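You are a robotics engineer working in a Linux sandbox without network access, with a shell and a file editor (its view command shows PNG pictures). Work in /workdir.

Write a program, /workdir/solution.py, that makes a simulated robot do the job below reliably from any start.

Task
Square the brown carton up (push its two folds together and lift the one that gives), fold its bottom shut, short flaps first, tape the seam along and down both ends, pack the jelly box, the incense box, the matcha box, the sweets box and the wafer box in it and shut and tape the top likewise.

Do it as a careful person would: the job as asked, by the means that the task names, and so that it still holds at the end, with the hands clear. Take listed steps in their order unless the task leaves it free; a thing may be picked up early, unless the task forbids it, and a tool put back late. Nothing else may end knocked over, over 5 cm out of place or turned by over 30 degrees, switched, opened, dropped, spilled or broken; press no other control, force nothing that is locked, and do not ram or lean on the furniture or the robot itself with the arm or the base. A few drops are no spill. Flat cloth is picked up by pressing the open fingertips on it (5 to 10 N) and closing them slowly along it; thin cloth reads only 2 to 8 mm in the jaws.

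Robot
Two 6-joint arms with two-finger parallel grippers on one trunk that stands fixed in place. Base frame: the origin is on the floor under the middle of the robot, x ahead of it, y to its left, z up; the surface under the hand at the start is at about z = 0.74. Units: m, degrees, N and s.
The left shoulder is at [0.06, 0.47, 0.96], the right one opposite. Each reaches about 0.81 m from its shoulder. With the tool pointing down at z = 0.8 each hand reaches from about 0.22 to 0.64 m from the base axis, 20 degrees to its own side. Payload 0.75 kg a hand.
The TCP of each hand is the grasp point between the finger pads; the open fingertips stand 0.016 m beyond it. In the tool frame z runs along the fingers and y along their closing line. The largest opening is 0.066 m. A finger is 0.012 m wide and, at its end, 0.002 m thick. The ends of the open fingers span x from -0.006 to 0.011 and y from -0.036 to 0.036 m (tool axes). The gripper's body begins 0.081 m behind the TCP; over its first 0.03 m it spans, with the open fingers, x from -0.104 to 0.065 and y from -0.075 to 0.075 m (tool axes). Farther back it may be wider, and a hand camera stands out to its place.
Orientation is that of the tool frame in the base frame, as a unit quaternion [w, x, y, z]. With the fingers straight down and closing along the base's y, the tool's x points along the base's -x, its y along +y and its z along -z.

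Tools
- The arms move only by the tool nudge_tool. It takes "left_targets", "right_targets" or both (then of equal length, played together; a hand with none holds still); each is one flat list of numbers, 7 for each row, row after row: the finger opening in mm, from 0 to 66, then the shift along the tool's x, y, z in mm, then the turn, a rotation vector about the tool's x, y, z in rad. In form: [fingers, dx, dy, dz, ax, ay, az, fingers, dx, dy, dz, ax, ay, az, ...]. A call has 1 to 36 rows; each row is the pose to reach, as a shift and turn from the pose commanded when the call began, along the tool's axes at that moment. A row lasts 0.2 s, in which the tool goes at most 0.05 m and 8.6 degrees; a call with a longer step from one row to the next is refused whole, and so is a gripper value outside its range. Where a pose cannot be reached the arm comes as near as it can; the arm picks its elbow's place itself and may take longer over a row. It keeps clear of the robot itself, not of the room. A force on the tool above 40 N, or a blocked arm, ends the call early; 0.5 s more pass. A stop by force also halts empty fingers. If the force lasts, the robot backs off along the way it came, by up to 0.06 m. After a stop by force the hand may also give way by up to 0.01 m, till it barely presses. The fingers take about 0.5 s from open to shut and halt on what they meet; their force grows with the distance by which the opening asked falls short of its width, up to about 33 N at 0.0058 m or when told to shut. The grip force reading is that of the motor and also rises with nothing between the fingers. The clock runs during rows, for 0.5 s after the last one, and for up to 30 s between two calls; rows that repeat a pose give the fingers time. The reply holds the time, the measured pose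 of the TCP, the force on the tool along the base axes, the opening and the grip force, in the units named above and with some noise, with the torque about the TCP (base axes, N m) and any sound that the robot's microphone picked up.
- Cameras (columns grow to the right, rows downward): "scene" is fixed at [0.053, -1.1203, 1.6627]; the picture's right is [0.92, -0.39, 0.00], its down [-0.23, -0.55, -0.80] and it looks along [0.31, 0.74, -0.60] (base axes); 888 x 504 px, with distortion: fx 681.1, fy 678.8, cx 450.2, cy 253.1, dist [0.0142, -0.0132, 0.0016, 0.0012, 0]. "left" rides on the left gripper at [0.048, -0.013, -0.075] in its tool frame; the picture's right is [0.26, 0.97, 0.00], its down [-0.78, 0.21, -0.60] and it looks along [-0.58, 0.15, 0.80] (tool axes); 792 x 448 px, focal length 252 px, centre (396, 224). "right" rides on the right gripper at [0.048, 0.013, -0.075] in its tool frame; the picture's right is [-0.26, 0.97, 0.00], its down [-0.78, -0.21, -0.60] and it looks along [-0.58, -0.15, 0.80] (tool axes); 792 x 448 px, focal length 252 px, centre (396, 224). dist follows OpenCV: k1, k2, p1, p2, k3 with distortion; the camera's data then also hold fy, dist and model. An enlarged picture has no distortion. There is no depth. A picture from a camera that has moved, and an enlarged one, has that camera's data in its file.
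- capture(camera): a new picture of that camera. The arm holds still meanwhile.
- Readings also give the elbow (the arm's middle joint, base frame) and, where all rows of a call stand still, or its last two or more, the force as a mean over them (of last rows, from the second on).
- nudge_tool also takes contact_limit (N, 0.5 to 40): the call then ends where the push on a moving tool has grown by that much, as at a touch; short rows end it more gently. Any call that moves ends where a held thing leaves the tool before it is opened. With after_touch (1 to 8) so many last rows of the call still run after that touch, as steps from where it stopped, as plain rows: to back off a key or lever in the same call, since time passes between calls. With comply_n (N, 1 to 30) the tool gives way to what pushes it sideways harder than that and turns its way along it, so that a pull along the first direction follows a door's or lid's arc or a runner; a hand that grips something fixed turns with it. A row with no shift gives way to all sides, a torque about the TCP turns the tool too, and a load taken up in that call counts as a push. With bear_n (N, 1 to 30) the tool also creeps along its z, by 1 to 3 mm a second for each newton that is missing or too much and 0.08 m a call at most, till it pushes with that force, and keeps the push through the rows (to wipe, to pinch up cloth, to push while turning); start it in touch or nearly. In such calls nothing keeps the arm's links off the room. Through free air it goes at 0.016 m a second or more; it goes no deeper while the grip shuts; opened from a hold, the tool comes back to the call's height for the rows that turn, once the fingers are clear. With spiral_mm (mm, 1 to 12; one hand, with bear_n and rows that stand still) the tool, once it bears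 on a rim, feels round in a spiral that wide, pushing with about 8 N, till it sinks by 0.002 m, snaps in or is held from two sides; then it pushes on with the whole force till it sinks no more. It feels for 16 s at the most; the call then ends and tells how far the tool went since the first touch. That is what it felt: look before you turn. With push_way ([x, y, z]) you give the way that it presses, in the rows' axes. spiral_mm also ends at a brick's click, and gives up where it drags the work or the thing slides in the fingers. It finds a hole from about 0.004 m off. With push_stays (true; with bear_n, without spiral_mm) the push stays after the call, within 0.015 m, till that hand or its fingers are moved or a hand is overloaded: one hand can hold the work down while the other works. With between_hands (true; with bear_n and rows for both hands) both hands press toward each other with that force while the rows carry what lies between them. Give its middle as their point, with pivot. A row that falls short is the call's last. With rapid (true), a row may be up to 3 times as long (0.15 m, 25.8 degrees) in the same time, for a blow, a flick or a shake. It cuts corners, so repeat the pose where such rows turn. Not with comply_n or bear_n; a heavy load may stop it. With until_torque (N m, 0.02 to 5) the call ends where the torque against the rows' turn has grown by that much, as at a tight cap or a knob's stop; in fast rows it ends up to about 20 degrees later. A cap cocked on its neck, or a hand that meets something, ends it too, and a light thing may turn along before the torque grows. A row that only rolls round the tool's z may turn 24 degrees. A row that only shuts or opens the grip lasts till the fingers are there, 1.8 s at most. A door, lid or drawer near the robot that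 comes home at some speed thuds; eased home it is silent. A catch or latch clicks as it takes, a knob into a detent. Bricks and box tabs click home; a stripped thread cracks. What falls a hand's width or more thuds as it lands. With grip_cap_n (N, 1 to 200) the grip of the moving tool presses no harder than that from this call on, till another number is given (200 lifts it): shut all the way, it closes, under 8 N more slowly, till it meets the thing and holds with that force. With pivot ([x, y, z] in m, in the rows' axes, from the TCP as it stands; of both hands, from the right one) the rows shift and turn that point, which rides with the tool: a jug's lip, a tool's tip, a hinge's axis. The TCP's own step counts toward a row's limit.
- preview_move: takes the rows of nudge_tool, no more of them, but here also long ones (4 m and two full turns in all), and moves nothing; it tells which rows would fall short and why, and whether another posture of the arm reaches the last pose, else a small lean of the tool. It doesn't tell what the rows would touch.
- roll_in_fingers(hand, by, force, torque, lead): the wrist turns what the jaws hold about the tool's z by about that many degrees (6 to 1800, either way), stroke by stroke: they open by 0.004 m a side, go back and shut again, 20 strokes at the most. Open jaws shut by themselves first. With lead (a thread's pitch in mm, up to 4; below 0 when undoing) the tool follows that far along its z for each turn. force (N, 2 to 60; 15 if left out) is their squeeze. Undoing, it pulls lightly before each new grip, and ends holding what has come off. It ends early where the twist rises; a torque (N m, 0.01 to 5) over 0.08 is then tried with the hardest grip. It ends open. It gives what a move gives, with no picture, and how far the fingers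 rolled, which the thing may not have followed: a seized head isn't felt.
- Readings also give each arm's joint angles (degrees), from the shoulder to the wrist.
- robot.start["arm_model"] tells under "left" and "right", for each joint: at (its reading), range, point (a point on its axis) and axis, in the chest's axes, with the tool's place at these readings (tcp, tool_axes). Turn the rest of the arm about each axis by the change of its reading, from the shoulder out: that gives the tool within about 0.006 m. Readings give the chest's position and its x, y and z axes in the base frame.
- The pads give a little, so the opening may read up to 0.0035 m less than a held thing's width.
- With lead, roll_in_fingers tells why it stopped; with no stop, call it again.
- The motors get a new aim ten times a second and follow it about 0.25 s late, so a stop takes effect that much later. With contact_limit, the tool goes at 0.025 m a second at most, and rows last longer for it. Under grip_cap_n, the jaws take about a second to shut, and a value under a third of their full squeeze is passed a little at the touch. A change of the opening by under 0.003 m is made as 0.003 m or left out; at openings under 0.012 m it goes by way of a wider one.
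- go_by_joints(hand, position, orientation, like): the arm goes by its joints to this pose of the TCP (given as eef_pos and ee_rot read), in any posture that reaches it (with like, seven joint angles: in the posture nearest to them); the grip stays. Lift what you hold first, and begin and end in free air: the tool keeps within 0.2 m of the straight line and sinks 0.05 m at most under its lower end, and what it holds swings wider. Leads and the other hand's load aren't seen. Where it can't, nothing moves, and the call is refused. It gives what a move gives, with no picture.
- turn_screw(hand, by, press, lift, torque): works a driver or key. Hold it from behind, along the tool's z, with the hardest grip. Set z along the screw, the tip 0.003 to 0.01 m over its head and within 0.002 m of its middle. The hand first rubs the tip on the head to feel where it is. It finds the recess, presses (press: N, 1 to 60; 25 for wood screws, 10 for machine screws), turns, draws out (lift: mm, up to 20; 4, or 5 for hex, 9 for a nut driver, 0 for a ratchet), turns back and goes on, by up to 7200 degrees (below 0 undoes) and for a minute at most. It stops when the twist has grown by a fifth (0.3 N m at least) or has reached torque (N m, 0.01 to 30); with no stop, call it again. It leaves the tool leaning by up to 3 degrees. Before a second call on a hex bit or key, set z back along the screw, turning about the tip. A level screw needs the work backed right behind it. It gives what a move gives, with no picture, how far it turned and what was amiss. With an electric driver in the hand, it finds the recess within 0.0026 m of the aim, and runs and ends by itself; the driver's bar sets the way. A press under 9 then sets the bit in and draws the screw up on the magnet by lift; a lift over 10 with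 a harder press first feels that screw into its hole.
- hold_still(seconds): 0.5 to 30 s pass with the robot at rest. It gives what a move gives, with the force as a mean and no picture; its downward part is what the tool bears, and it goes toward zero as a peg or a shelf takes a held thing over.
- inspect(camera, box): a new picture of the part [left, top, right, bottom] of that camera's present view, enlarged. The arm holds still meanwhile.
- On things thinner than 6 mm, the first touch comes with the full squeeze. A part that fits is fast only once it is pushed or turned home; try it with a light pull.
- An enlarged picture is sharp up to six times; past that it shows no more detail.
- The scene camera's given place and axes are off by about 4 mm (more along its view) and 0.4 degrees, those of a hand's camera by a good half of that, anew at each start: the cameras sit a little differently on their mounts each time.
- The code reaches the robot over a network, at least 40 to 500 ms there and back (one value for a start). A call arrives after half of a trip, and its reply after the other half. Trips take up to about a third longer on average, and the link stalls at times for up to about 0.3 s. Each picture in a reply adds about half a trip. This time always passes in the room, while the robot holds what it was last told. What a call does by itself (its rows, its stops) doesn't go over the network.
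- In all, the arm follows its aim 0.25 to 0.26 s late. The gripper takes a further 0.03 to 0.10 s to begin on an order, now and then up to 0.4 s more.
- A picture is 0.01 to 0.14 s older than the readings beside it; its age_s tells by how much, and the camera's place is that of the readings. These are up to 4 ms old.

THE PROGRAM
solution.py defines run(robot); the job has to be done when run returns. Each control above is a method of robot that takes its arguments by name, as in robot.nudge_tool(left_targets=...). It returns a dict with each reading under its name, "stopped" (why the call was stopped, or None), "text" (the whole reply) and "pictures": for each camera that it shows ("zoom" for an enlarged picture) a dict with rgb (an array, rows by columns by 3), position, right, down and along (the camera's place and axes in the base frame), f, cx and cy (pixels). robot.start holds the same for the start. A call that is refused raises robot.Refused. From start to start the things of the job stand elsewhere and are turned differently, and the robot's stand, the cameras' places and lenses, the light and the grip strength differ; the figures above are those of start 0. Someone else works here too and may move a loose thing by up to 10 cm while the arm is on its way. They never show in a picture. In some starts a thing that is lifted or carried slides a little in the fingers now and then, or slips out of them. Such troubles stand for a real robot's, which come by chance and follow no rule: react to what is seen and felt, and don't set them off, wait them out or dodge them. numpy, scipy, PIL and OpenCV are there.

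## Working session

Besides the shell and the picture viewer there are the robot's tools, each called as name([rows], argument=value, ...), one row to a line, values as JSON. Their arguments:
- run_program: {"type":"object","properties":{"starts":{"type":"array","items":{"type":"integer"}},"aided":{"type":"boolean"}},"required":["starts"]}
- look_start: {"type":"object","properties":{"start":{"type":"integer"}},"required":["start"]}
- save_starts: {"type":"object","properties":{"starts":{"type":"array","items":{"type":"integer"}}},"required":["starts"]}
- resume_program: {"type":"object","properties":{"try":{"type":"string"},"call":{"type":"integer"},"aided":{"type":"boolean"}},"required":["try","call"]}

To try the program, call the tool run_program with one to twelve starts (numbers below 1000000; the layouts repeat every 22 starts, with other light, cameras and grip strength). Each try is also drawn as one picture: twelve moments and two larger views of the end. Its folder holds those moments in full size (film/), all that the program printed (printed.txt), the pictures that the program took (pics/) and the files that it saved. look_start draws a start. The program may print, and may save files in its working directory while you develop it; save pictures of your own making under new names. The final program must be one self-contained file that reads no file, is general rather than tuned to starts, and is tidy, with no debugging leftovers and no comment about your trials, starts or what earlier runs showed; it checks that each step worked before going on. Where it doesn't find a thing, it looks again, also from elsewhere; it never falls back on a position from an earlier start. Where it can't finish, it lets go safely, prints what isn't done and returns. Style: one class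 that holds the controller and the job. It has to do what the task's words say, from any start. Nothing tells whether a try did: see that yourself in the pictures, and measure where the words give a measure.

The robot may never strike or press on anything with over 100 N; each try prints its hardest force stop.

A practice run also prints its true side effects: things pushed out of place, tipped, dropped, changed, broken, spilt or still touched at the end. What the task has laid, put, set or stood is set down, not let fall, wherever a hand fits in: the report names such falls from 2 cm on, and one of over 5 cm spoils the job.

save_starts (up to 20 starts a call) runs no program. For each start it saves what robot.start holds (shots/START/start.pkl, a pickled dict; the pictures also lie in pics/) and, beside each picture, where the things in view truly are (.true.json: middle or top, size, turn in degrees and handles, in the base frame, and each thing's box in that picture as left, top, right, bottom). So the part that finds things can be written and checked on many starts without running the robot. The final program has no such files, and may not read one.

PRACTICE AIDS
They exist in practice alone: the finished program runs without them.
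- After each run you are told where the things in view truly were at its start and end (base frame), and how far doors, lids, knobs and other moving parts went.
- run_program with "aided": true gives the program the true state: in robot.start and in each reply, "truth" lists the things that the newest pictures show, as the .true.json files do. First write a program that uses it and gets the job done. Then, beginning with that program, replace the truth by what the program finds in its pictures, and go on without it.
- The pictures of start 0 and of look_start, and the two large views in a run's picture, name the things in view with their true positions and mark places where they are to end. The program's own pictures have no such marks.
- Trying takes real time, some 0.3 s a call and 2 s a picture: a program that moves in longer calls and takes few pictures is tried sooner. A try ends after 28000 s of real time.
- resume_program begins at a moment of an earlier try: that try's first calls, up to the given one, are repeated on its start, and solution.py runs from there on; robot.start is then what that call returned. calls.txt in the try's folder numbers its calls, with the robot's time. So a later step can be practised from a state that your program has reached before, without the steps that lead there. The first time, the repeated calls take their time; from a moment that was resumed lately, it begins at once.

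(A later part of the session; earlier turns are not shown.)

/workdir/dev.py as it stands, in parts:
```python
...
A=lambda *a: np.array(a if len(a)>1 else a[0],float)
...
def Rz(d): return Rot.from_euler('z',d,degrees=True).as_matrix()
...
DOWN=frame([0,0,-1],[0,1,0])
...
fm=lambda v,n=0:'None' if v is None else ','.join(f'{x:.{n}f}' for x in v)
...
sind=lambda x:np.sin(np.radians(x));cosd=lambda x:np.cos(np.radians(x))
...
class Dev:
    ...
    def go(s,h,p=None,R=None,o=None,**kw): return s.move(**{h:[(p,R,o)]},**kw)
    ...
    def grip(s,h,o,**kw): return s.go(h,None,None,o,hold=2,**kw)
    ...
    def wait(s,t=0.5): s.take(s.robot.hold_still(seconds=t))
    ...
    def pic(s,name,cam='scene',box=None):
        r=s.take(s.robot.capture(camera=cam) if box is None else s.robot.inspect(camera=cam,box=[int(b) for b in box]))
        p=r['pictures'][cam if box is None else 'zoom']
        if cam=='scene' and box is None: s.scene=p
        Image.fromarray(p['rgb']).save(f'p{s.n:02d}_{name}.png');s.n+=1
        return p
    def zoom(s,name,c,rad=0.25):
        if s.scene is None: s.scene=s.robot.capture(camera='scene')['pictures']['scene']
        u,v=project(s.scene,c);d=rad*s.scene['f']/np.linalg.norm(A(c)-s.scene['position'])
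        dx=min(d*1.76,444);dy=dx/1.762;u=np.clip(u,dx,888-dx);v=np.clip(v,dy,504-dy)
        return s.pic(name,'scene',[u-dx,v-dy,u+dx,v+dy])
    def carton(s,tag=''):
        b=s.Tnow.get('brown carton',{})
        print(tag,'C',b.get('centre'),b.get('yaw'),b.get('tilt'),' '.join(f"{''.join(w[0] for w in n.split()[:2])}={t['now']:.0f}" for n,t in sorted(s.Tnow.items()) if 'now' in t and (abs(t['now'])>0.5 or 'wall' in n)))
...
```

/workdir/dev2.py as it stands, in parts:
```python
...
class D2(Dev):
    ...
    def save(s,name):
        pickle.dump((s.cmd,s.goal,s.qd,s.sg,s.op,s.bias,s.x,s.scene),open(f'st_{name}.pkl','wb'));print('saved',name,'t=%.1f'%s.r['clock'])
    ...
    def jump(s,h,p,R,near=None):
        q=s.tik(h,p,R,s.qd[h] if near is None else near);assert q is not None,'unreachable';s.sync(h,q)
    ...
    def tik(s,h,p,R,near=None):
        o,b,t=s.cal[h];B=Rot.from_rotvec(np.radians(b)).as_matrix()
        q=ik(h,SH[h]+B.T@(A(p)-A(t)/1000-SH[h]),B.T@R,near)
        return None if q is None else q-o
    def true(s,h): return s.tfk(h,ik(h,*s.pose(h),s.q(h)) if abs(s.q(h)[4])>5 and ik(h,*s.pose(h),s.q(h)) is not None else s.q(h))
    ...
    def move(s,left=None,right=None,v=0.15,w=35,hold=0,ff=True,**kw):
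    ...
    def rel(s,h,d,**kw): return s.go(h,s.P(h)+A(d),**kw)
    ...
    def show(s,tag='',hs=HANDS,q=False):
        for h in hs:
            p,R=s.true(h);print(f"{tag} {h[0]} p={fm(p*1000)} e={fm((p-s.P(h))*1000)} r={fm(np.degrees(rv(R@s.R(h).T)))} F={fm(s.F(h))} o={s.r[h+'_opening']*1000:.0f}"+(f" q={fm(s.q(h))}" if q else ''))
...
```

resume_program(try="010_start8", call=24, aided=true)

```text
start 8: the program ran to its end; ended at 85 s after 27 calls; force stops 1, the hardest at 40 N; side effects: none; picture: runs/011_start8/film.png
truly, at the start (base frame, m): brown carton middle [0.426, -0.128, 0.742], turned -98.0 degrees; jelly box middle [0.347, 0.07, 0.756], turned -83.0 degrees; brown carton inside top [0.382, -0.122, 0.818], turned -98.0 degrees; incense box middle [0.429, 0.1, 0.754], turned -92.0 degrees; matcha box middle [0.618, 0.038, 0.759], turned 87.0 degrees; sweets box middle [0.495, 0.241, 0.756], turned -131.0 degrees; wafer box middle [0.618, 0.15, 0.758], turned 24.0 degrees; brown carton left bottom flap middle [0.347, -0.081, 0.748], turned to 0.0 degrees (shut 90.0, open 0.0); brown carton front bottom flap middle [0.338, -0.116, 0.742], turned to 0.0 degrees (shut 90.0, open 0.0); brown carton left wall middle [0.431, -0.094, 0.748], turned to 2.0 degrees (shut 90.0, open 0.0); brown carton back bottom flap middle [0.316, -0.264, 0.751], turned to 0.0 degrees (shut 90.0, open 0.0); brown carton back wall middle [0.404, -0.277, 0.751], turned to 178.0 degrees (shut 90.0, open 0.0); brown carton right bottom flap middle [0.315, -0.299, 0.744], turned to -0.0 degrees (shut 90.0, open 0.0); brown carton left top flap middle [0.515, -0.106, 0.748], turned to 0.0 degrees (shut 90.0, open 0.0); brown carton front top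 flap middle [0.514, -0.141, 0.742], turned to 0.0 degrees (shut 90.0, open 0.0); brown carton right wall middle [0.399, -0.312, 0.744], turned to 2.0 degrees (shut 90.0, open 0.0)
truly, at the end (base frame, m): brown carton middle [0.467, 0.02, 0.742], turned -94.0 degrees; jelly box middle [0.345, 0.269, 0.756], turned -59.0 degrees; brown carton inside top [0.423, 0.023, 0.818], turned -94.0 degrees; incense box middle [0.42, 0.267, 0.754], turned -57.0 degrees; matcha box middle [0.657, 0.108, 0.759], turned 20.0 degrees; sweets box middle [0.499, 0.254, 0.756], turned -137.0 degrees; wafer box middle [0.643, 0.212, 0.758], turned -35.0 degrees; brown carton left wall middle [0.469, 0.056, 0.757], turned to 8.8 degrees (shut 90.0, open 0.0); brown carton left top flap middle [0.554, 0.051, 0.757], turned to -0.0 degrees (shut 90.0, open 0.0); brown carton left bottom flap middle [0.385, 0.062, 0.757], turned to 0.4 degrees (shut 90.0, open 0.0); brown carton right wall middle [0.456, -0.164, 0.753], turned to 8.8 degrees (shut 90.0, open 0.0); brown carton back wall middle [0.458, -0.128, 0.769], turned to 171.2 degrees (shut 90.0, open 0.0); brown carton right bottom flap middle [0.371, -0.158, 0.753], turned to -0.4 degrees (shut 90.0, open 0.0); brown carton front bottom flap middle [0.378, 0.026, 0.742], turned to 0.3 degrees (shut 90.0, open 0.0); brown carton front top flap middle [0.556, 0.015, 0.742], turned to 0.1 degrees (shut 90.0, open 0.0); brown carton right top flap middle [0.54, -0.169, 0.753], turned to -0.2 degrees (shut 90.0, open 0.0)
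truly, parts that move: brown carton left bottom flap turns from 90 (shut) to 0 (open) degrees: 0 at the start, 0 to 1.7 on the way, 0.4 at the end; brown carton front bottom flap turns from 90 (shut) to 0 (open) degrees: 0 at the start, -0.4 to 0.3 on the way, 0.3 at the end; brown carton left wall turns from 90 (shut) to 0 (open) degrees: 2 at the start, 2 to 86.3 on the way, 8.8 at the end; brown carton back bottom flap turns from 90 (shut) to 0 (open) degrees: 0 at the start, 0 to 0.1 on the way, 0.1 at the end; brown carton back wall turns from 90 (shut) to 0 (open) degrees: 178 at the start, 93.7 to 178 on the way, 171.2 at the end; brown carton right bottom flap turns from 90 (shut) to 0 (open) degrees: -0 at the start, -0.7 to -0 on the way, -0.4 at the end; brown carton left top flap turns from 90 (shut) to 0 (open) degrees: 0 at the start, 0 to 0 on the way, -0 at the end; brown carton front top flap turns from 90 (shut) to 0 (open) degrees: 0 at the start, 0 to 0.1 on the way, 0.1 at the end
[ -4.8427  38.0084 117.029   83.9903  67.7756 -62.2182] [40.9418 42.7948 68.1814  8.9308 63.4214 45.4924]
in l p=466,21,761 e=1,-1,3 r=-0,-0,0 F=-9,9,7 o=66
in r p=439,-310,808 e=2,-2,1 r=-0,-0,-0 F=-7,-3,6 o=30
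 C [0.455, -0.099, 0.742] -95.0 0 bw=153 lb=2 lw=27 rb=-1 rw=27
45 r p=437,-302,836 e=-0,-1,-2 r=0,0,0 F=10,-1,-8 o=30
 C [0.455, -0.099, 0.751] -95.0 5 bw=154 lb=1 lw=26 rb=-1 rw=26
60 r p=443,-287,869 e=5,-6,2 r=-0,-1,-1 F=-0,-7,-3 o=31
 C [0.459, -0.095, 0.763] -94.0 11 bw=154 lb=1 lw=26 rb=-1 rw=26
75 r p=453,-269,893 e=12,-18,8 r=-0,-2,-2 F=-5,-21,4 o=33
 C [0.465, -0.09, 0.771] -94.0 16 bw=153 lb=1 lw=27 rb=-1 rw=27
75 r p=459,-261,898 e=16,-25,11 r=-1,-3,-3 F=-3,-28,10 o=34
 C [0.47, -0.085, 0.773] -93.0 17 bw=153 lb=1 lw=27 rb=-1 rw=27
   ! stopped in row 1 (right hand): the held thing left the tool; the commanded pose is now the measured one
 C [0.459, -0.057, 0.778] -93.0 19 bw=160 lw=20 rb=-1 rw=20
saved a t=56.2
95 r p=451,-206,901 e=5,-5,10 r=1,-1,-1 F=-11,-6,2 o=29
 C [0.462, -0.014, 0.792] -93.0 27 bw=177 lb=1 lw=3 rb=-1
110 r p=457,-167,903 e=8,-2,17 r=1,-2,-2 F=-11,-9,5 o=34
 C [0.47, 0.026, 0.793] -93.0 28 bw=178 lb=1 lw=2 rb=-1
125 r p=463,-130,895 e=11,1,25 r=3,-2,-2 F=-11,-11,7 o=40
 C [0.48, 0.068, 0.79] -94.0 26 bw=178 lb=1 lw=2 rb=-1
140 r p=467,-102,871 e=12,0,24 r=2,-2,-2 F=-11,-13,7 o=49
 C [0.485, 0.108, 0.78] -94.0 21 bw=178 lb=1 lw=2 rb=-1
130 r p=457,-120,882 e=5,2,13 r=1,-1,-1 F=12,10,2 o=40
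 C [0.476, 0.09, 0.784] -94.0 22 bw=178 lb=1 lw=2 rb=-1 rw=2
115 r p=454,-156,894 e=4,-1,7 r=0,-1,-1 F=14,8,-1 o=31
 C [0.472, 0.055, 0.787] -94.0 24 bw=178 lb=1 lw=2 rb=-1 rw=2
   ! stopped in row 4 (right hand): the held thing left the tool; the commanded pose is now the measured one
100 r p=450,-189,897 e=0,0,0 r=0,0,0 F=3,1,0 o=30
 C [0.468, 0.021, 0.77] -94.0 15 bw=157 lb=1 lw=23 rb=-1 rw=23
85 r p=446,-227,901 e=3,2,7 r=-0,-1,-0 F=12,4,-4 o=30
 C [0.467, 0.02, 0.742] -94.0 0 bw=171 lw=9 rw=9
 C [0.467, 0.02, 0.742] -94.0 0 bw=171 lw=9 rw=9
 C [0.467, 0.02, 0.742] -94.0 0 bw=171 lw=9 rw=9
saved end t=84.8
```

```bash
cd /workdir; ./vw 3 520
```

```text
/workdir/runs/011_start8 3
```

View /workdir/v/a.png

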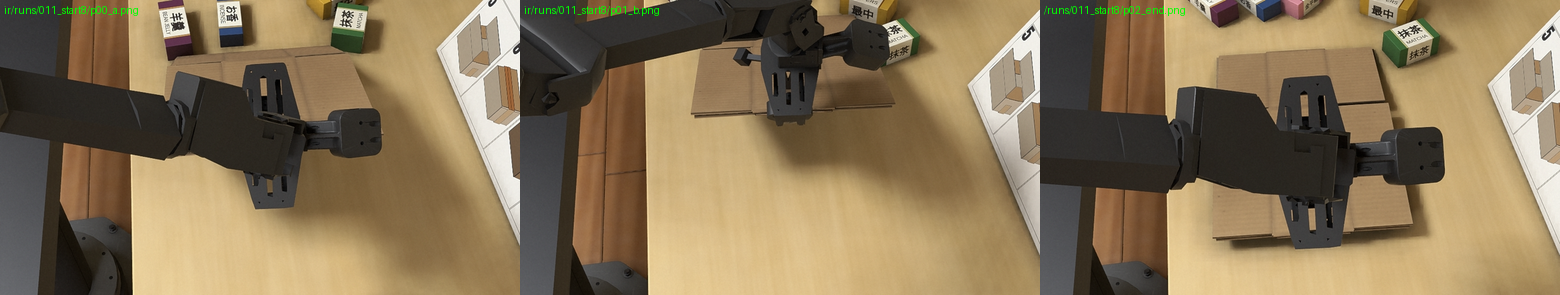

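```bash
cd /workdir
cat >> dev2.py <<'E'
ROLLER=A(0.235,-0.034,0)
def gunR(s,beta):
    x=-s*cosd(beta)-Z*sind(beta);y=-s*sind(beta)+Z*cosd(beta);return np.stack([x,y,np.cross(x,y)],1)
def gun(d,tag=''):
    g=d.Tnow.get('red tape gun')
    if not g: print(tag,'gun unseen');return
    p,R=d.true('right');H=A(g['handles'][0]);c=A(g['centre'])
    print(tag,'gun H',fm(R.T@(H-p)*1000),'c',fm(R.T@(c-p)*1000),g['yaw'],g['tilt'],'M',d.r['right_moment'],'gf',d.r['right_grip_force'],[n for n in d.Tnow if n.split()[-1] not in('box','flap','wall','gun','inside','carton')])
E
cat > solution.py <<'E'
import sys;sys.path.insert(0,'/workdir')
from dev2 import *
def run(robot):
    d=D2(robot)
    c=A(0.426,-0.128,0.74);u=Rz(-98)@A(1,0,0);v=np.cross(Z,u)
    G=Rz(5);H=A(0.3962,-0.5576,0.769);gp=A(0.045,0,-0.002);GR=DOWN
    d.go('left',[0.3,0.3,1.05])
    d.move(right=[(H+G@gp+0.12*Z,G@GR),(H+G@gp,)],hold=1);d.show('at',['right']);gun(d)
    d.grip('right',0);d.wait(1);d.show('grip',['right']);gun(d)
    d.rel('right',0.1*Z,v=0.06);d.wait(1);d.show('lift',['right']);gun(d);d.pic('lift','right');d.save('lift')
    def T(p,beta):
        R=gunR(-u,beta);return (p+R@(gp-ROLLER),R@GR)
    p0=c+0.22*u+Z*(0.0125+0.012)
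    p,R=T(p0+0.1*Z,45);print(d.tik('right',p,R));d.rel('right',0.15*Z)
    d.jump('right',p,R);d.show('up',['right'],1);gun(d);d.pic('up','right');d.save('up')
    d.move(right=[T(p0+0.03*Z,45)])
    for z in (0.015,0.005,-0.005,-0.015):
        d.move(right=[T(p0+z*Z,45)],v=0.03);d.show(z,['right']);gun(d)
    d.zoom('press',p0,0.12);d.save('press')
    for k in (0.02,0.05,0.1,0.15):
        d.move(right=[T(p0-0.015*Z-u*k,45)],v=0.04);d.show(k,['right']);gun(d);d.carton()
    d.zoom('drag',p0-0.08*u,0.15);d.pic('drag','right');d.save('drag')
    d.move(right=[T(p0+0.03*Z-u*0.17,45)],v=0.04);d.show('off',['right']);gun(d);d.carton()
    d.zoom('off',p0-0.08*u,0.15)
E
```

```text
(no output)
```

run_program(starts=[8], aided=true)

```text
start 8: the program ran to its end; ended at 39 s after 26 calls; force stops 0; side effects: gift gun is still touched; picture: runs/012_start8/film.png
truly, at the start (base frame, m): brown carton middle [0.426, -0.128, 0.742], turned -98.0 degrees; jelly box middle [0.347, 0.07, 0.756], turned -83.0 degrees; brown carton inside top [0.382, -0.122, 0.818], turned -98.0 degrees; incense box middle [0.429, 0.1, 0.754], turned -92.0 degrees; matcha box middle [0.618, 0.038, 0.759], turned 87.0 degrees; sweets box middle [0.495, 0.241, 0.756], turned -131.0 degrees; wafer box middle [0.618, 0.15, 0.758], turned 24.0 degrees; brown carton left bottom flap middle [0.347, -0.081, 0.748], turned to 0.0 degrees (shut 90.0, open 0.0); brown carton front bottom flap middle [0.338, -0.116, 0.742], turned to 0.0 degrees (shut 90.0, open 0.0); brown carton left wall middle [0.431, -0.094, 0.748], turned to 2.0 degrees (shut 90.0, open 0.0); brown carton back bottom flap middle [0.316, -0.264, 0.751], turned to 0.0 degrees (shut 90.0, open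 0.0); brown carton back wall middle [0.404, -0.277, 0.751], turned to 178.0 degrees (shut 90.0, open 0.0); brown carton right bottom flap middle [0.315, -0.299, 0.744], turned to -0.0 degrees (shut 90.0, open 0.0); brown carton left top flap middle [0.515, -0.106, 0.748], turned to 0.0 degrees (shut 90.0, open 0.0); brown carton front top flap middle [0.514, -0.141, 0.742], turned to 0.0 degrees (shut 90.0, open 0.0); brown carton right wall middle [0.399, -0.312, 0.744], turned to 2.0 degrees (shut 90.0, open 0.0)
truly, at the end (base frame, m): brown carton middle [0.426, -0.128, 0.742], turned -98.0 degrees; jelly box middle [0.347, 0.07, 0.756], turned -83.0 degrees; brown carton inside top [0.382, -0.122, 0.818], turned -98.0 degrees; incense box middle [0.429, 0.1, 0.754], turned -92.0 degrees; matcha box middle [0.618, 0.038, 0.759], turned 87.0 degrees; sweets box middle [0.495, 0.241, 0.756], turned -131.0 degrees; wafer box middle [0.618, 0.15, 0.758], turned 24.0 degrees; red tape gun middle [0.463, -0.12, 0.918], turned -50.0 degrees; brown carton left wall middle [0.431, -0.094, 0.748], turned to 2.0 degrees (shut 90.0, open 0.0); brown carton left top flap middle [0.515, -0.106, 0.748], turned to 0.0 degrees (shut 90.0, open 0.0); brown carton left bottom flap middle [0.347, -0.081, 0.748], turned to 0.0 degrees (shut 90.0, open 0.0); brown carton front top flap middle [0.514, -0.141, 0.742], turned to 0.0 degrees (shut 90.0, open 0.0); brown carton front bottom flap middle [0.338, -0.116, 0.742], turned to 0.0 degrees (shut 90.0, open 0.0); brown carton back wall middle [0.404, -0.277, 0.751], turned to 178.0 degrees (shut 90.0, open 0.0); brown carton back top flap middle [0.492, -0.289, 0.751], turned to 0.5 degrees (shut 90.0, open 0.0); brown carton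 back bottom flap middle [0.316, -0.264, 0.751], turned to 0.0 degrees (shut 90.0, open 0.0)
truly, parts that move: brown carton left bottom flap turns from 90 (shut) to 0 (open) degrees: 0 at the start, 0 to 0 on the way, 0 at the end; brown carton front bottom flap turns from 90 (shut) to 0 (open) degrees: 0 at the start, 0 to 0 on the way, 0 at the end; brown carton left wall turns from 90 (shut) to 0 (open) degrees: 2 at the start, 2 to 2 on the way, 2 at the end; brown carton back bottom flap turns from 90 (shut) to 0 (open) degrees: 0 at the start, 0 to 0 on the way, 0 at the end; brown carton back wall turns from 90 (shut) to 0 (open) degrees: 178 at the start, 178 to 178 on the way, 178 at the end; brown carton right bottom flap turns from 90 (shut) to 0 (open) degrees: -0 at the start, -0 to -0 on the way, -0 at the end; brown carton left top flap turns from 90 (shut) to 0 (open) degrees: 0 at the start, 0 to 0 on the way, 0 at the end; brown carton front top flap turns from 90 (shut) to 0 (open) degrees: 0 at the start, 0 to 0 on the way, 0 at the end
at r p=442,-554,769 e=1,-0,2 r=-0,-0,0 F=3,-1,4 o=66
 gun H 47,0,-1 c -47,17,-0 5.0 0 M [0.04, 0.31, 0.0] gf 0.0 []
grip r p=442,-554,768 e=1,-0,1 r=-0,-0,0 F=-0,-1,6 o=22
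 gun H 47,-2,-1 c -46,16,-1 5.0 0 M [0.01, -0.09, -0.02] gf 29.3 []
lift r p=439,-554,861 e=-2,-0,-6 r=0,1,0 F=-0,1,-12 o=22
 gun H 37,-2,-17 c -47,16,26 5.0 28 M [-0.19, -0.04, -0.02] gf 28.9 []
saved lift t=16.0
[  57.9678    7.8733  130.9548 -104.2218   74.7245  -82.9827]
up r p=414,-237,1007 e=1,-0,-16 r=-1,2,-0 F=6,9,-10 o=22 q=58,10,131,-104,74,-82
 gun H 24,1,-25 c -49,18,34 -51.0 114 M [0.2, -0.02, -0.35] gf 29.6 []
saved up t=21.6
0.015 r p=412,-238,933 e=-1,-1,-4 r=1,1,-0 F=-5,-6,2 o=22
 gun H 24,1,-25 c -47,19,33 -49.0 116 M [0.36, 0.54, -0.01] gf 28.7 []
0.005 r p=412,-237,925 e=-0,0,-3 r=1,1,-0 F=-4,-8,4 o=22
 gun H 25,1,-25 c -48,18,34 -49.0 116 M [0.38, 0.55, 0.03] gf 29.7 []
-0.005 r p=412,-237,915 e=-1,-0,-3 r=1,1,-0 F=-5,-8,3 o=22
 gun H 25,1,-25 c -48,18,34 -49.0 116 M [0.35, 0.54, 0.01] gf 28.9 []
-0.015 r p=413,-236,906 e=-0,0,-2 r=1,1,-0 F=-4,-7,3 o=22
 gun H 25,1,-25 c -48,18,34 -49.0 116 M [0.23, 0.51, 0.08] gf 28.5 []
saved press t=28.0
0.02 r p=416,-218,905 e=1,-1,-3 r=1,0,-1 F=-3,-7,2 o=22
 gun H 25,1,-25 c -47,18,34 -49.0 116 M [0.11, -0.29, -0.07] gf 29.7 []
 C [0.426, -0.129, 0.746] -98.0 2 bw=178 lw=2 rw=2
0.05 r p=420,-189,905 e=0,-1,-3 r=1,0,-0 F=-5,-10,2 o=22
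 gun H 25,1,-25 c -47,18,33 -49.0 116 M [0.07, -0.28, -0.05] gf 28.8 []
 C [0.426, -0.129, 0.746] -98.0 2 bw=178 lw=2
0.1 r p=427,-138,906 e=0,-0,-2 r=0,0,-0 F=-4,-12,3 o=22
 gun H 25,1,-25 c -47,19,34 -49.0 116 M [0.03, -0.29, -0.11] gf 29.1 []
 C [0.426, -0.128, 0.742] -98.0 0 bw=178 lw=2
0.15 r p=434,-90,905 e=0,-2,-3 r=0,0,-0 F=-4,-12,3 o=22
 gun H 26,2,-24 c -47,19,34 -49.0 116 M [-0.05, -0.3, -0.09] gf 29.1 []
 C [0.426, -0.128, 0.742] -98.0 0 bw=178 lw=2
saved drag t=35.7
off r p=436,-70,939 e=-1,-1,-14 r=0,1,-0 F=-0,-2,-12 o=22
 gun H 25,1,-25 c -47,18,35 -50.0 115 M [0.24, -0.12, -0.15] gf 29.0 []
 C [0.426, -0.128, 0.742] -98.0 0 bw=178 lw=2
```

```bash
cd /workdir; ./vw 3 600
```

```text
/workdir/runs/012_start8 6
```

View /workdir/v/a.png

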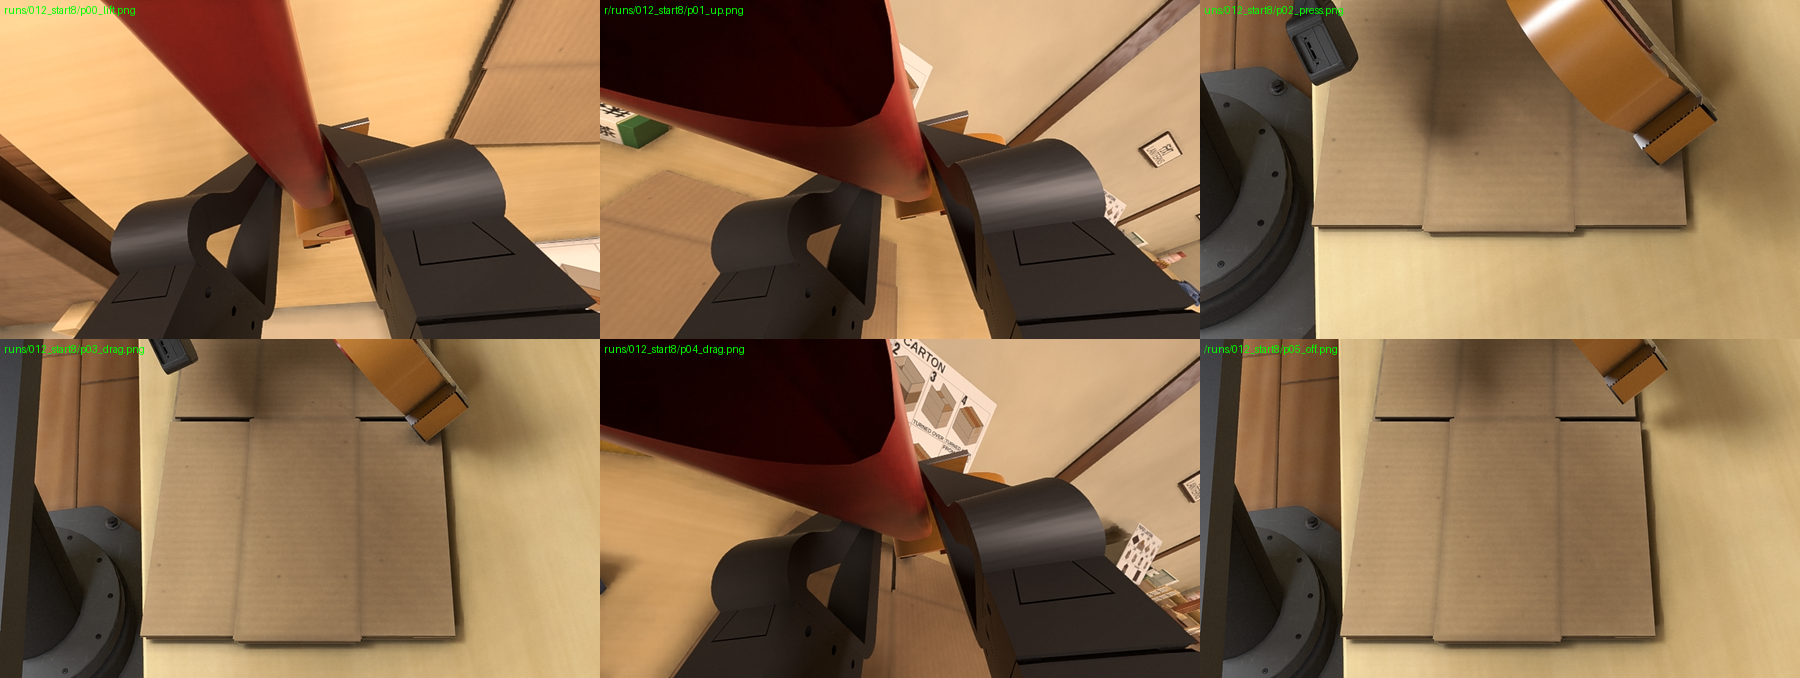

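```bash
cd /workdir; ls; cat dev.py
```

```text
__pycache__
an1.py
an2.py
an3.py
an4.py
dev.py
dev2.py
mont.py
pics
runs
shots
solution.py
start0
topv.py
v
vw
import numpy as np, cv2, json, time
from scipy.spatial.transform import Rotation as Rot
from PIL import Image
np.set_printoptions(precision=4,suppress=True,linewidth=170)
A=lambda *a: np.array(a if len(a)>1 else a[0],float)
def unit(v): v=np.asarray(v,float); return v/np.linalg.norm(v)
def Rx(d): return Rot.from_euler('x',d,degrees=True).as_matrix()
def Ry(d): return Rot.from_euler('y',d,degrees=True).as_matrix()
def Rz(d): return Rot.from_euler('z',d,degrees=True).as_matrix()
def Rax(ax,d): return Rot.from_rotvec(unit(ax)*np.radians(d)).as_matrix()
def q2R(q): return Rot.from_quat([q[1],q[2],q[3],q[0]]).as_matrix()
def R2q(R): x,y,z,w=Rot.from_matrix(R).as_quat(); return [w,x,y,z]
def rv(R): return Rot.from_matrix(R).as_rotvec()
def frame(z,y=None,x=None):
    z=unit(z)
    if y is not None:
        y=A(y); y=unit(y-z*(y@z)); x=np.cross(y,z)
    else:
        x=A(x); x=unit(x-z*(x@z)); y=np.cross(z,x)
    return np.stack([x,y,z],1)
DOWN=frame([0,0,-1],[0,1,0])
SH={'left':A(0.06,0.47,0.96),'right':A(0.06,-0.47,0.96)}
SG={'left':-1,'right':1}
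LO=A(-175,-104,2,-175,-105,-175);HI=A(175,70,178,175,126,175)
L1=np.hypot(0.0596,0.3);A1=np.degrees(np.arctan2(0.0596,0.3));L2=0.3;L3=0.1998
def fk(h,q,allp=False):
    s=SG[h];R=Rz(s*q[0])@Ry(q[1]);e=SH[h]+R@A(0.0596,0,0.3)
    R=R@Ry(q[2]);w=e+R@A(0,0,L2);R=R@Rz(s*q[3])@Ry(q[4])@Rz(s*q[5]);p=w+R@A(0,0,L3)
    return (p,R,e,w) if allp else (p,R)
def ik_all(h,p,R):
    s=SG[h];w=A(p)-R[:,2]*L3-SH[h];r=np.hypot(w[0],w[1]);d=np.linalg.norm(w)
    c=(d*d-L1*L1-L2*L2)/(2*L1*L2)
    if abs(c)>1: return []
    b=np.degrees(np.arccos(c));q1=np.degrees(np.arctan2(w[1],w[0]))
    a=np.degrees(np.arctan2(r,w[2])-np.arctan2(L2*np.sin(np.radians(b)),L1+L2*np.cos(np.radians(b))))
    q2=a-A1;q3=b+A1
    M=(Rz(q1)@Ry(q2+q3)).T@R
    t=np.degrees(np.arccos(np.clip(M[2,2],-1,1)));f=np.degrees(np.arctan2(M[1,2],M[0,2]));g=np.degrees(np.arctan2(M[2,1],-M[2,0]))
    wr=lambda x:(x+180)%360-180
    return [A(s*q1,q2,q3,s*f,t,s*g),A(s*q1,q2,q3,wr(s*f+180),-t,wr(s*g+180))]
def ik(h,p,R,near=None):
    S=[q for q in ik_all(h,p,R) if np.all(q>=LO) and np.all(q<=HI)]
    if not S: return None
    near=A(0,0,90,0,80,0) if near is None else near
    return min(S,key=lambda q:np.abs(q-near)[3:].sum())
def project(p,X):
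    d=np.asarray(X,float)-p['position']
    x=d@p['right'];y=d@p['down'];z=np.maximum(d@p['along'],1e-6)
    x=x/z;y=y/z
    if 'dist' in p:
        k1,k2,p1,p2,k3=p['dist'];r2=np.minimum(x*x+y*y,1.5)
        s=1+k1*r2+k2*r2**2+k3*r2**3
        x,y=x*s+2*p1*x*y+p2*(r2+2*x*x),y*s+p1*(r2+2*y*y)+2*p2*x*y
    return np.stack([p['f']*x+p['cx'],p.get('fy',p['f'])*y+p['cy']],-1)
fm=lambda v,n=0:'None' if v is None else ','.join(f'{x:.{n}f}' for x in v)
Z=A(0,0,1)
sind=lambda x:np.sin(np.radians(x));cosd=lambda x:np.cos(np.radians(x))
HANDS=('left','right')
class Dev:
    def __init__(s,robot):
        s.robot=robot;s.r=robot.start;s.T={};s.cmd={};s.op={};s.n=0
        s.take(s.r)
        if 'left_eef_pos' not in s.r: s.take(robot.hold_still(seconds=0.5))
        for h in HANDS:
            s.cmd[h]=s.pose(h);s.op[h]=66 if s.r[h+'_opening']>0.06 else 0
        s.scene=robot.start.get('pictures',{}).get('scene')
    def take(s,r):
        if 'left_eef_pos' in r: s.r=r
        s.Tnow={t['name'].replace('brown carton ',''):t for t in r.get('truth',[])}
        s.T.update(s.Tnow)
        for l in r['text'].split('\n'):
            if any(k in l.lower() for k in('sound','heard','stop','short')) and not l.startswith('stops so'): print('   !',l[:200])
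        return r
    def pose(s,h): return A(s.r[h+'_eef_pos']),q2R(s.r[h+'_ee_rot'])
    def q(s,h): return np.delete(A(s.r[h+'_joint angles']),2)
    def F(s,h): return A(s.r[h+'_ft_force'])
    def rows(s,h,way,v,w):
        p0,R0=s.cmd[h];o=s.op[h];out=[]
        for x in way:
            p1=p0 if x[0] is None else A(x[0]);R1=R0 if len(x)<2 or x[1] is None else x[1]
            if len(x)>2 and x[2] is not None: o=x[2]
            out.append((p0,R0,p1,R1,o,max(1,np.linalg.norm(p1-p0)/(v*0.2),np.degrees(np.linalg.norm(rv(R0.T@R1)))/(w*0.2))))
            p0,R0=p1,R1
        return out
    def move(s,left=None,right=None,v=0.15,w=35,hold=0,**kw):
        ways={h:s.rows(h,x,v,w) for h,x in(('left',left),('right',right)) if x is not None}
        N=[int(np.ceil(max(ways[h][k][5] for h in ways)-1e-6)) for k in range(len(next(iter(ways.values()))))]
        seq={h:[] for h in ways}
        for h in ways:
            for (p0,R0,p1,R1,o,_),n in zip(ways[h],N):
                d=rv(R0.T@R1)
                seq[h]+=[(p0+(p1-p0)*k/n,R0@Rot.from_rotvec(d*k/n).as_matrix(),o) for k in range(1,n+1)]
            seq[h]+=[seq[h][-1]]*hold
        for k in range(0,sum(N)+hold,36):
            args={}
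            for h in ways:
                p0,R0=s.cmd[h];fl=[]
                for p,R,o in seq[h][k:k+36]: fl+=[float(o),*map(float,R0.T@(p-p0)*1000),*map(float,rv(R0.T@R))]
                args[h+'_targets']=fl
            r=s.take(s.robot.nudge_tool(**args,**kw))
            for h in ways:
                p,R,o=seq[h][k:k+36][-1];s.op[h]=o
                s.cmd[h]=s.pose(h) if r['stopped'] or 'bear_n' in kw or 'comply_n' in kw else (p,R)
            if r['stopped']:
                return False
        return True
    def go(s,h,p=None,R=None,o=None,**kw): return s.move(**{h:[(p,R,o)]},**kw)
    def rel(s,h,d,**kw): return s.go(h,s.cmd[h][0]+A(d),**kw)
    def fix(s,h,p,R=None,n=2,tol=0.0015):
        for _ in range(n):
            pm,Rm=s.pose(h);e=A(p)-pm
            if np.linalg.norm(e)<tol: break
            s.go(h,s.cmd[h][0]+e,None if R is None else R@Rm.T@s.cmd[h][1],hold=1)
    def grip(s,h,o,**kw): return s.go(h,None,None,o,hold=2,**kw)
    def joints(s,h,p,R,like=None):
        kw={} if like is None else dict(like=[float(x) for x in np.insert(like,2,0)])
        r=s.take(s.robot.go_by_joints(hand=h,position=[float(x) for x in p],orientation=[float(x) for x in R2q(R)],**kw))
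        s.cmd[h]=(A(p),R) if not r['stopped'] else s.pose(h)
        if r['stopped']: print('   STOPPED',r['stopped'])
    def wait(s,t=0.5): s.take(s.robot.hold_still(seconds=t))
    def show(s,tag='',hs=HANDS,q=False):
        for h in hs:
            p,R=s.pose(h);print(f"{tag} {h[0]} p={fm(p*1000)} e={fm((p-s.cmd[h][0])*1000)} F={fm(s.F(h))} o={s.r[h+'_opening']*1000:.0f}"+(f" q={fm(s.q(h))}" if q else ''))
    def pic(s,name,cam='scene',box=None):
        r=s.take(s.robot.capture(camera=cam) if box is None else s.robot.inspect(camera=cam,box=[int(b) for b in box]))
        p=r['pictures'][cam if box is None else 'zoom']
        if cam=='scene' and box is None: s.scene=p
        Image.fromarray(p['rgb']).save(f'p{s.n:02d}_{name}.png');s.n+=1
        return p
    def zoom(s,name,c,rad=0.25):
        if s.scene is None: s.scene=s.robot.capture(camera='scene')['pictures']['scene']
        u,v=project(s.scene,c);d=rad*s.scene['f']/np.linalg.norm(A(c)-s.scene['position'])
        dx=min(d*1.76,444);dy=dx/1.762;u=np.clip(u,dx,888-dx);v=np.clip(v,dy,504-dy)
        return s.pic(name,'scene',[u-dx,v-dy,u+dx,v+dy])
    def carton(s,tag=''):
        b=s.Tnow.get('brown carton',{})
        print(tag,'C',b.get('centre'),b.get('yaw'),b.get('tilt'),' '.join(f"{''.join(w[0] for w in n.split()[:2])}={t['now']:.0f}" for n,t in sorted(s.Tnow.items()) if 'now' in t and (abs(t['now'])>0.5 or 'wall' in n)))
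CAMP={'left':A(0.048,-0.013,-0.075),'right':A(0.048,0.013,-0.075)}
def camR(h):
    s=1 if h=='left' else -1
    M=np.array([[0.26*s,0.97,0],[-0.78,0.21*s,-0.6],[-0.58,0.15*s,0.8]]).T
    U,_,V=np.linalg.svd(M);return U@V
def handcam(h,p,R):
    C=R@camR(h);return dict(position=p+R@CAMP[h],right=C[:,0],down=C[:,1],along=C[:,2],f=252.2,cx=396,cy=224)
def jpath(h,q0,q1,step=5):
    n=int(np.abs(q1-q0).max()/step)+1
    return [fk(h,q0+(q1-q0)*k/n) for k in range(1,n+1)]
def jac(h,q):
    p,R=fk(h,q);J=np.zeros((6,6))
    for k in range(6):
        e=np.zeros(6);e[k]=1e-3;p1,R1=fk(h,q+e);J[:,k]=np.r_[p1-p,rv(R1@R.T)]/np.radians(1e-3)
    return J
def load(f):
    p={k:(np.array(v) if isinstance(v,list) else v) for k,v in json.load(open(f[:-4]+'.json')).items()};p['rgb']=np.array(Image.open(f).convert('RGB'));return p
```

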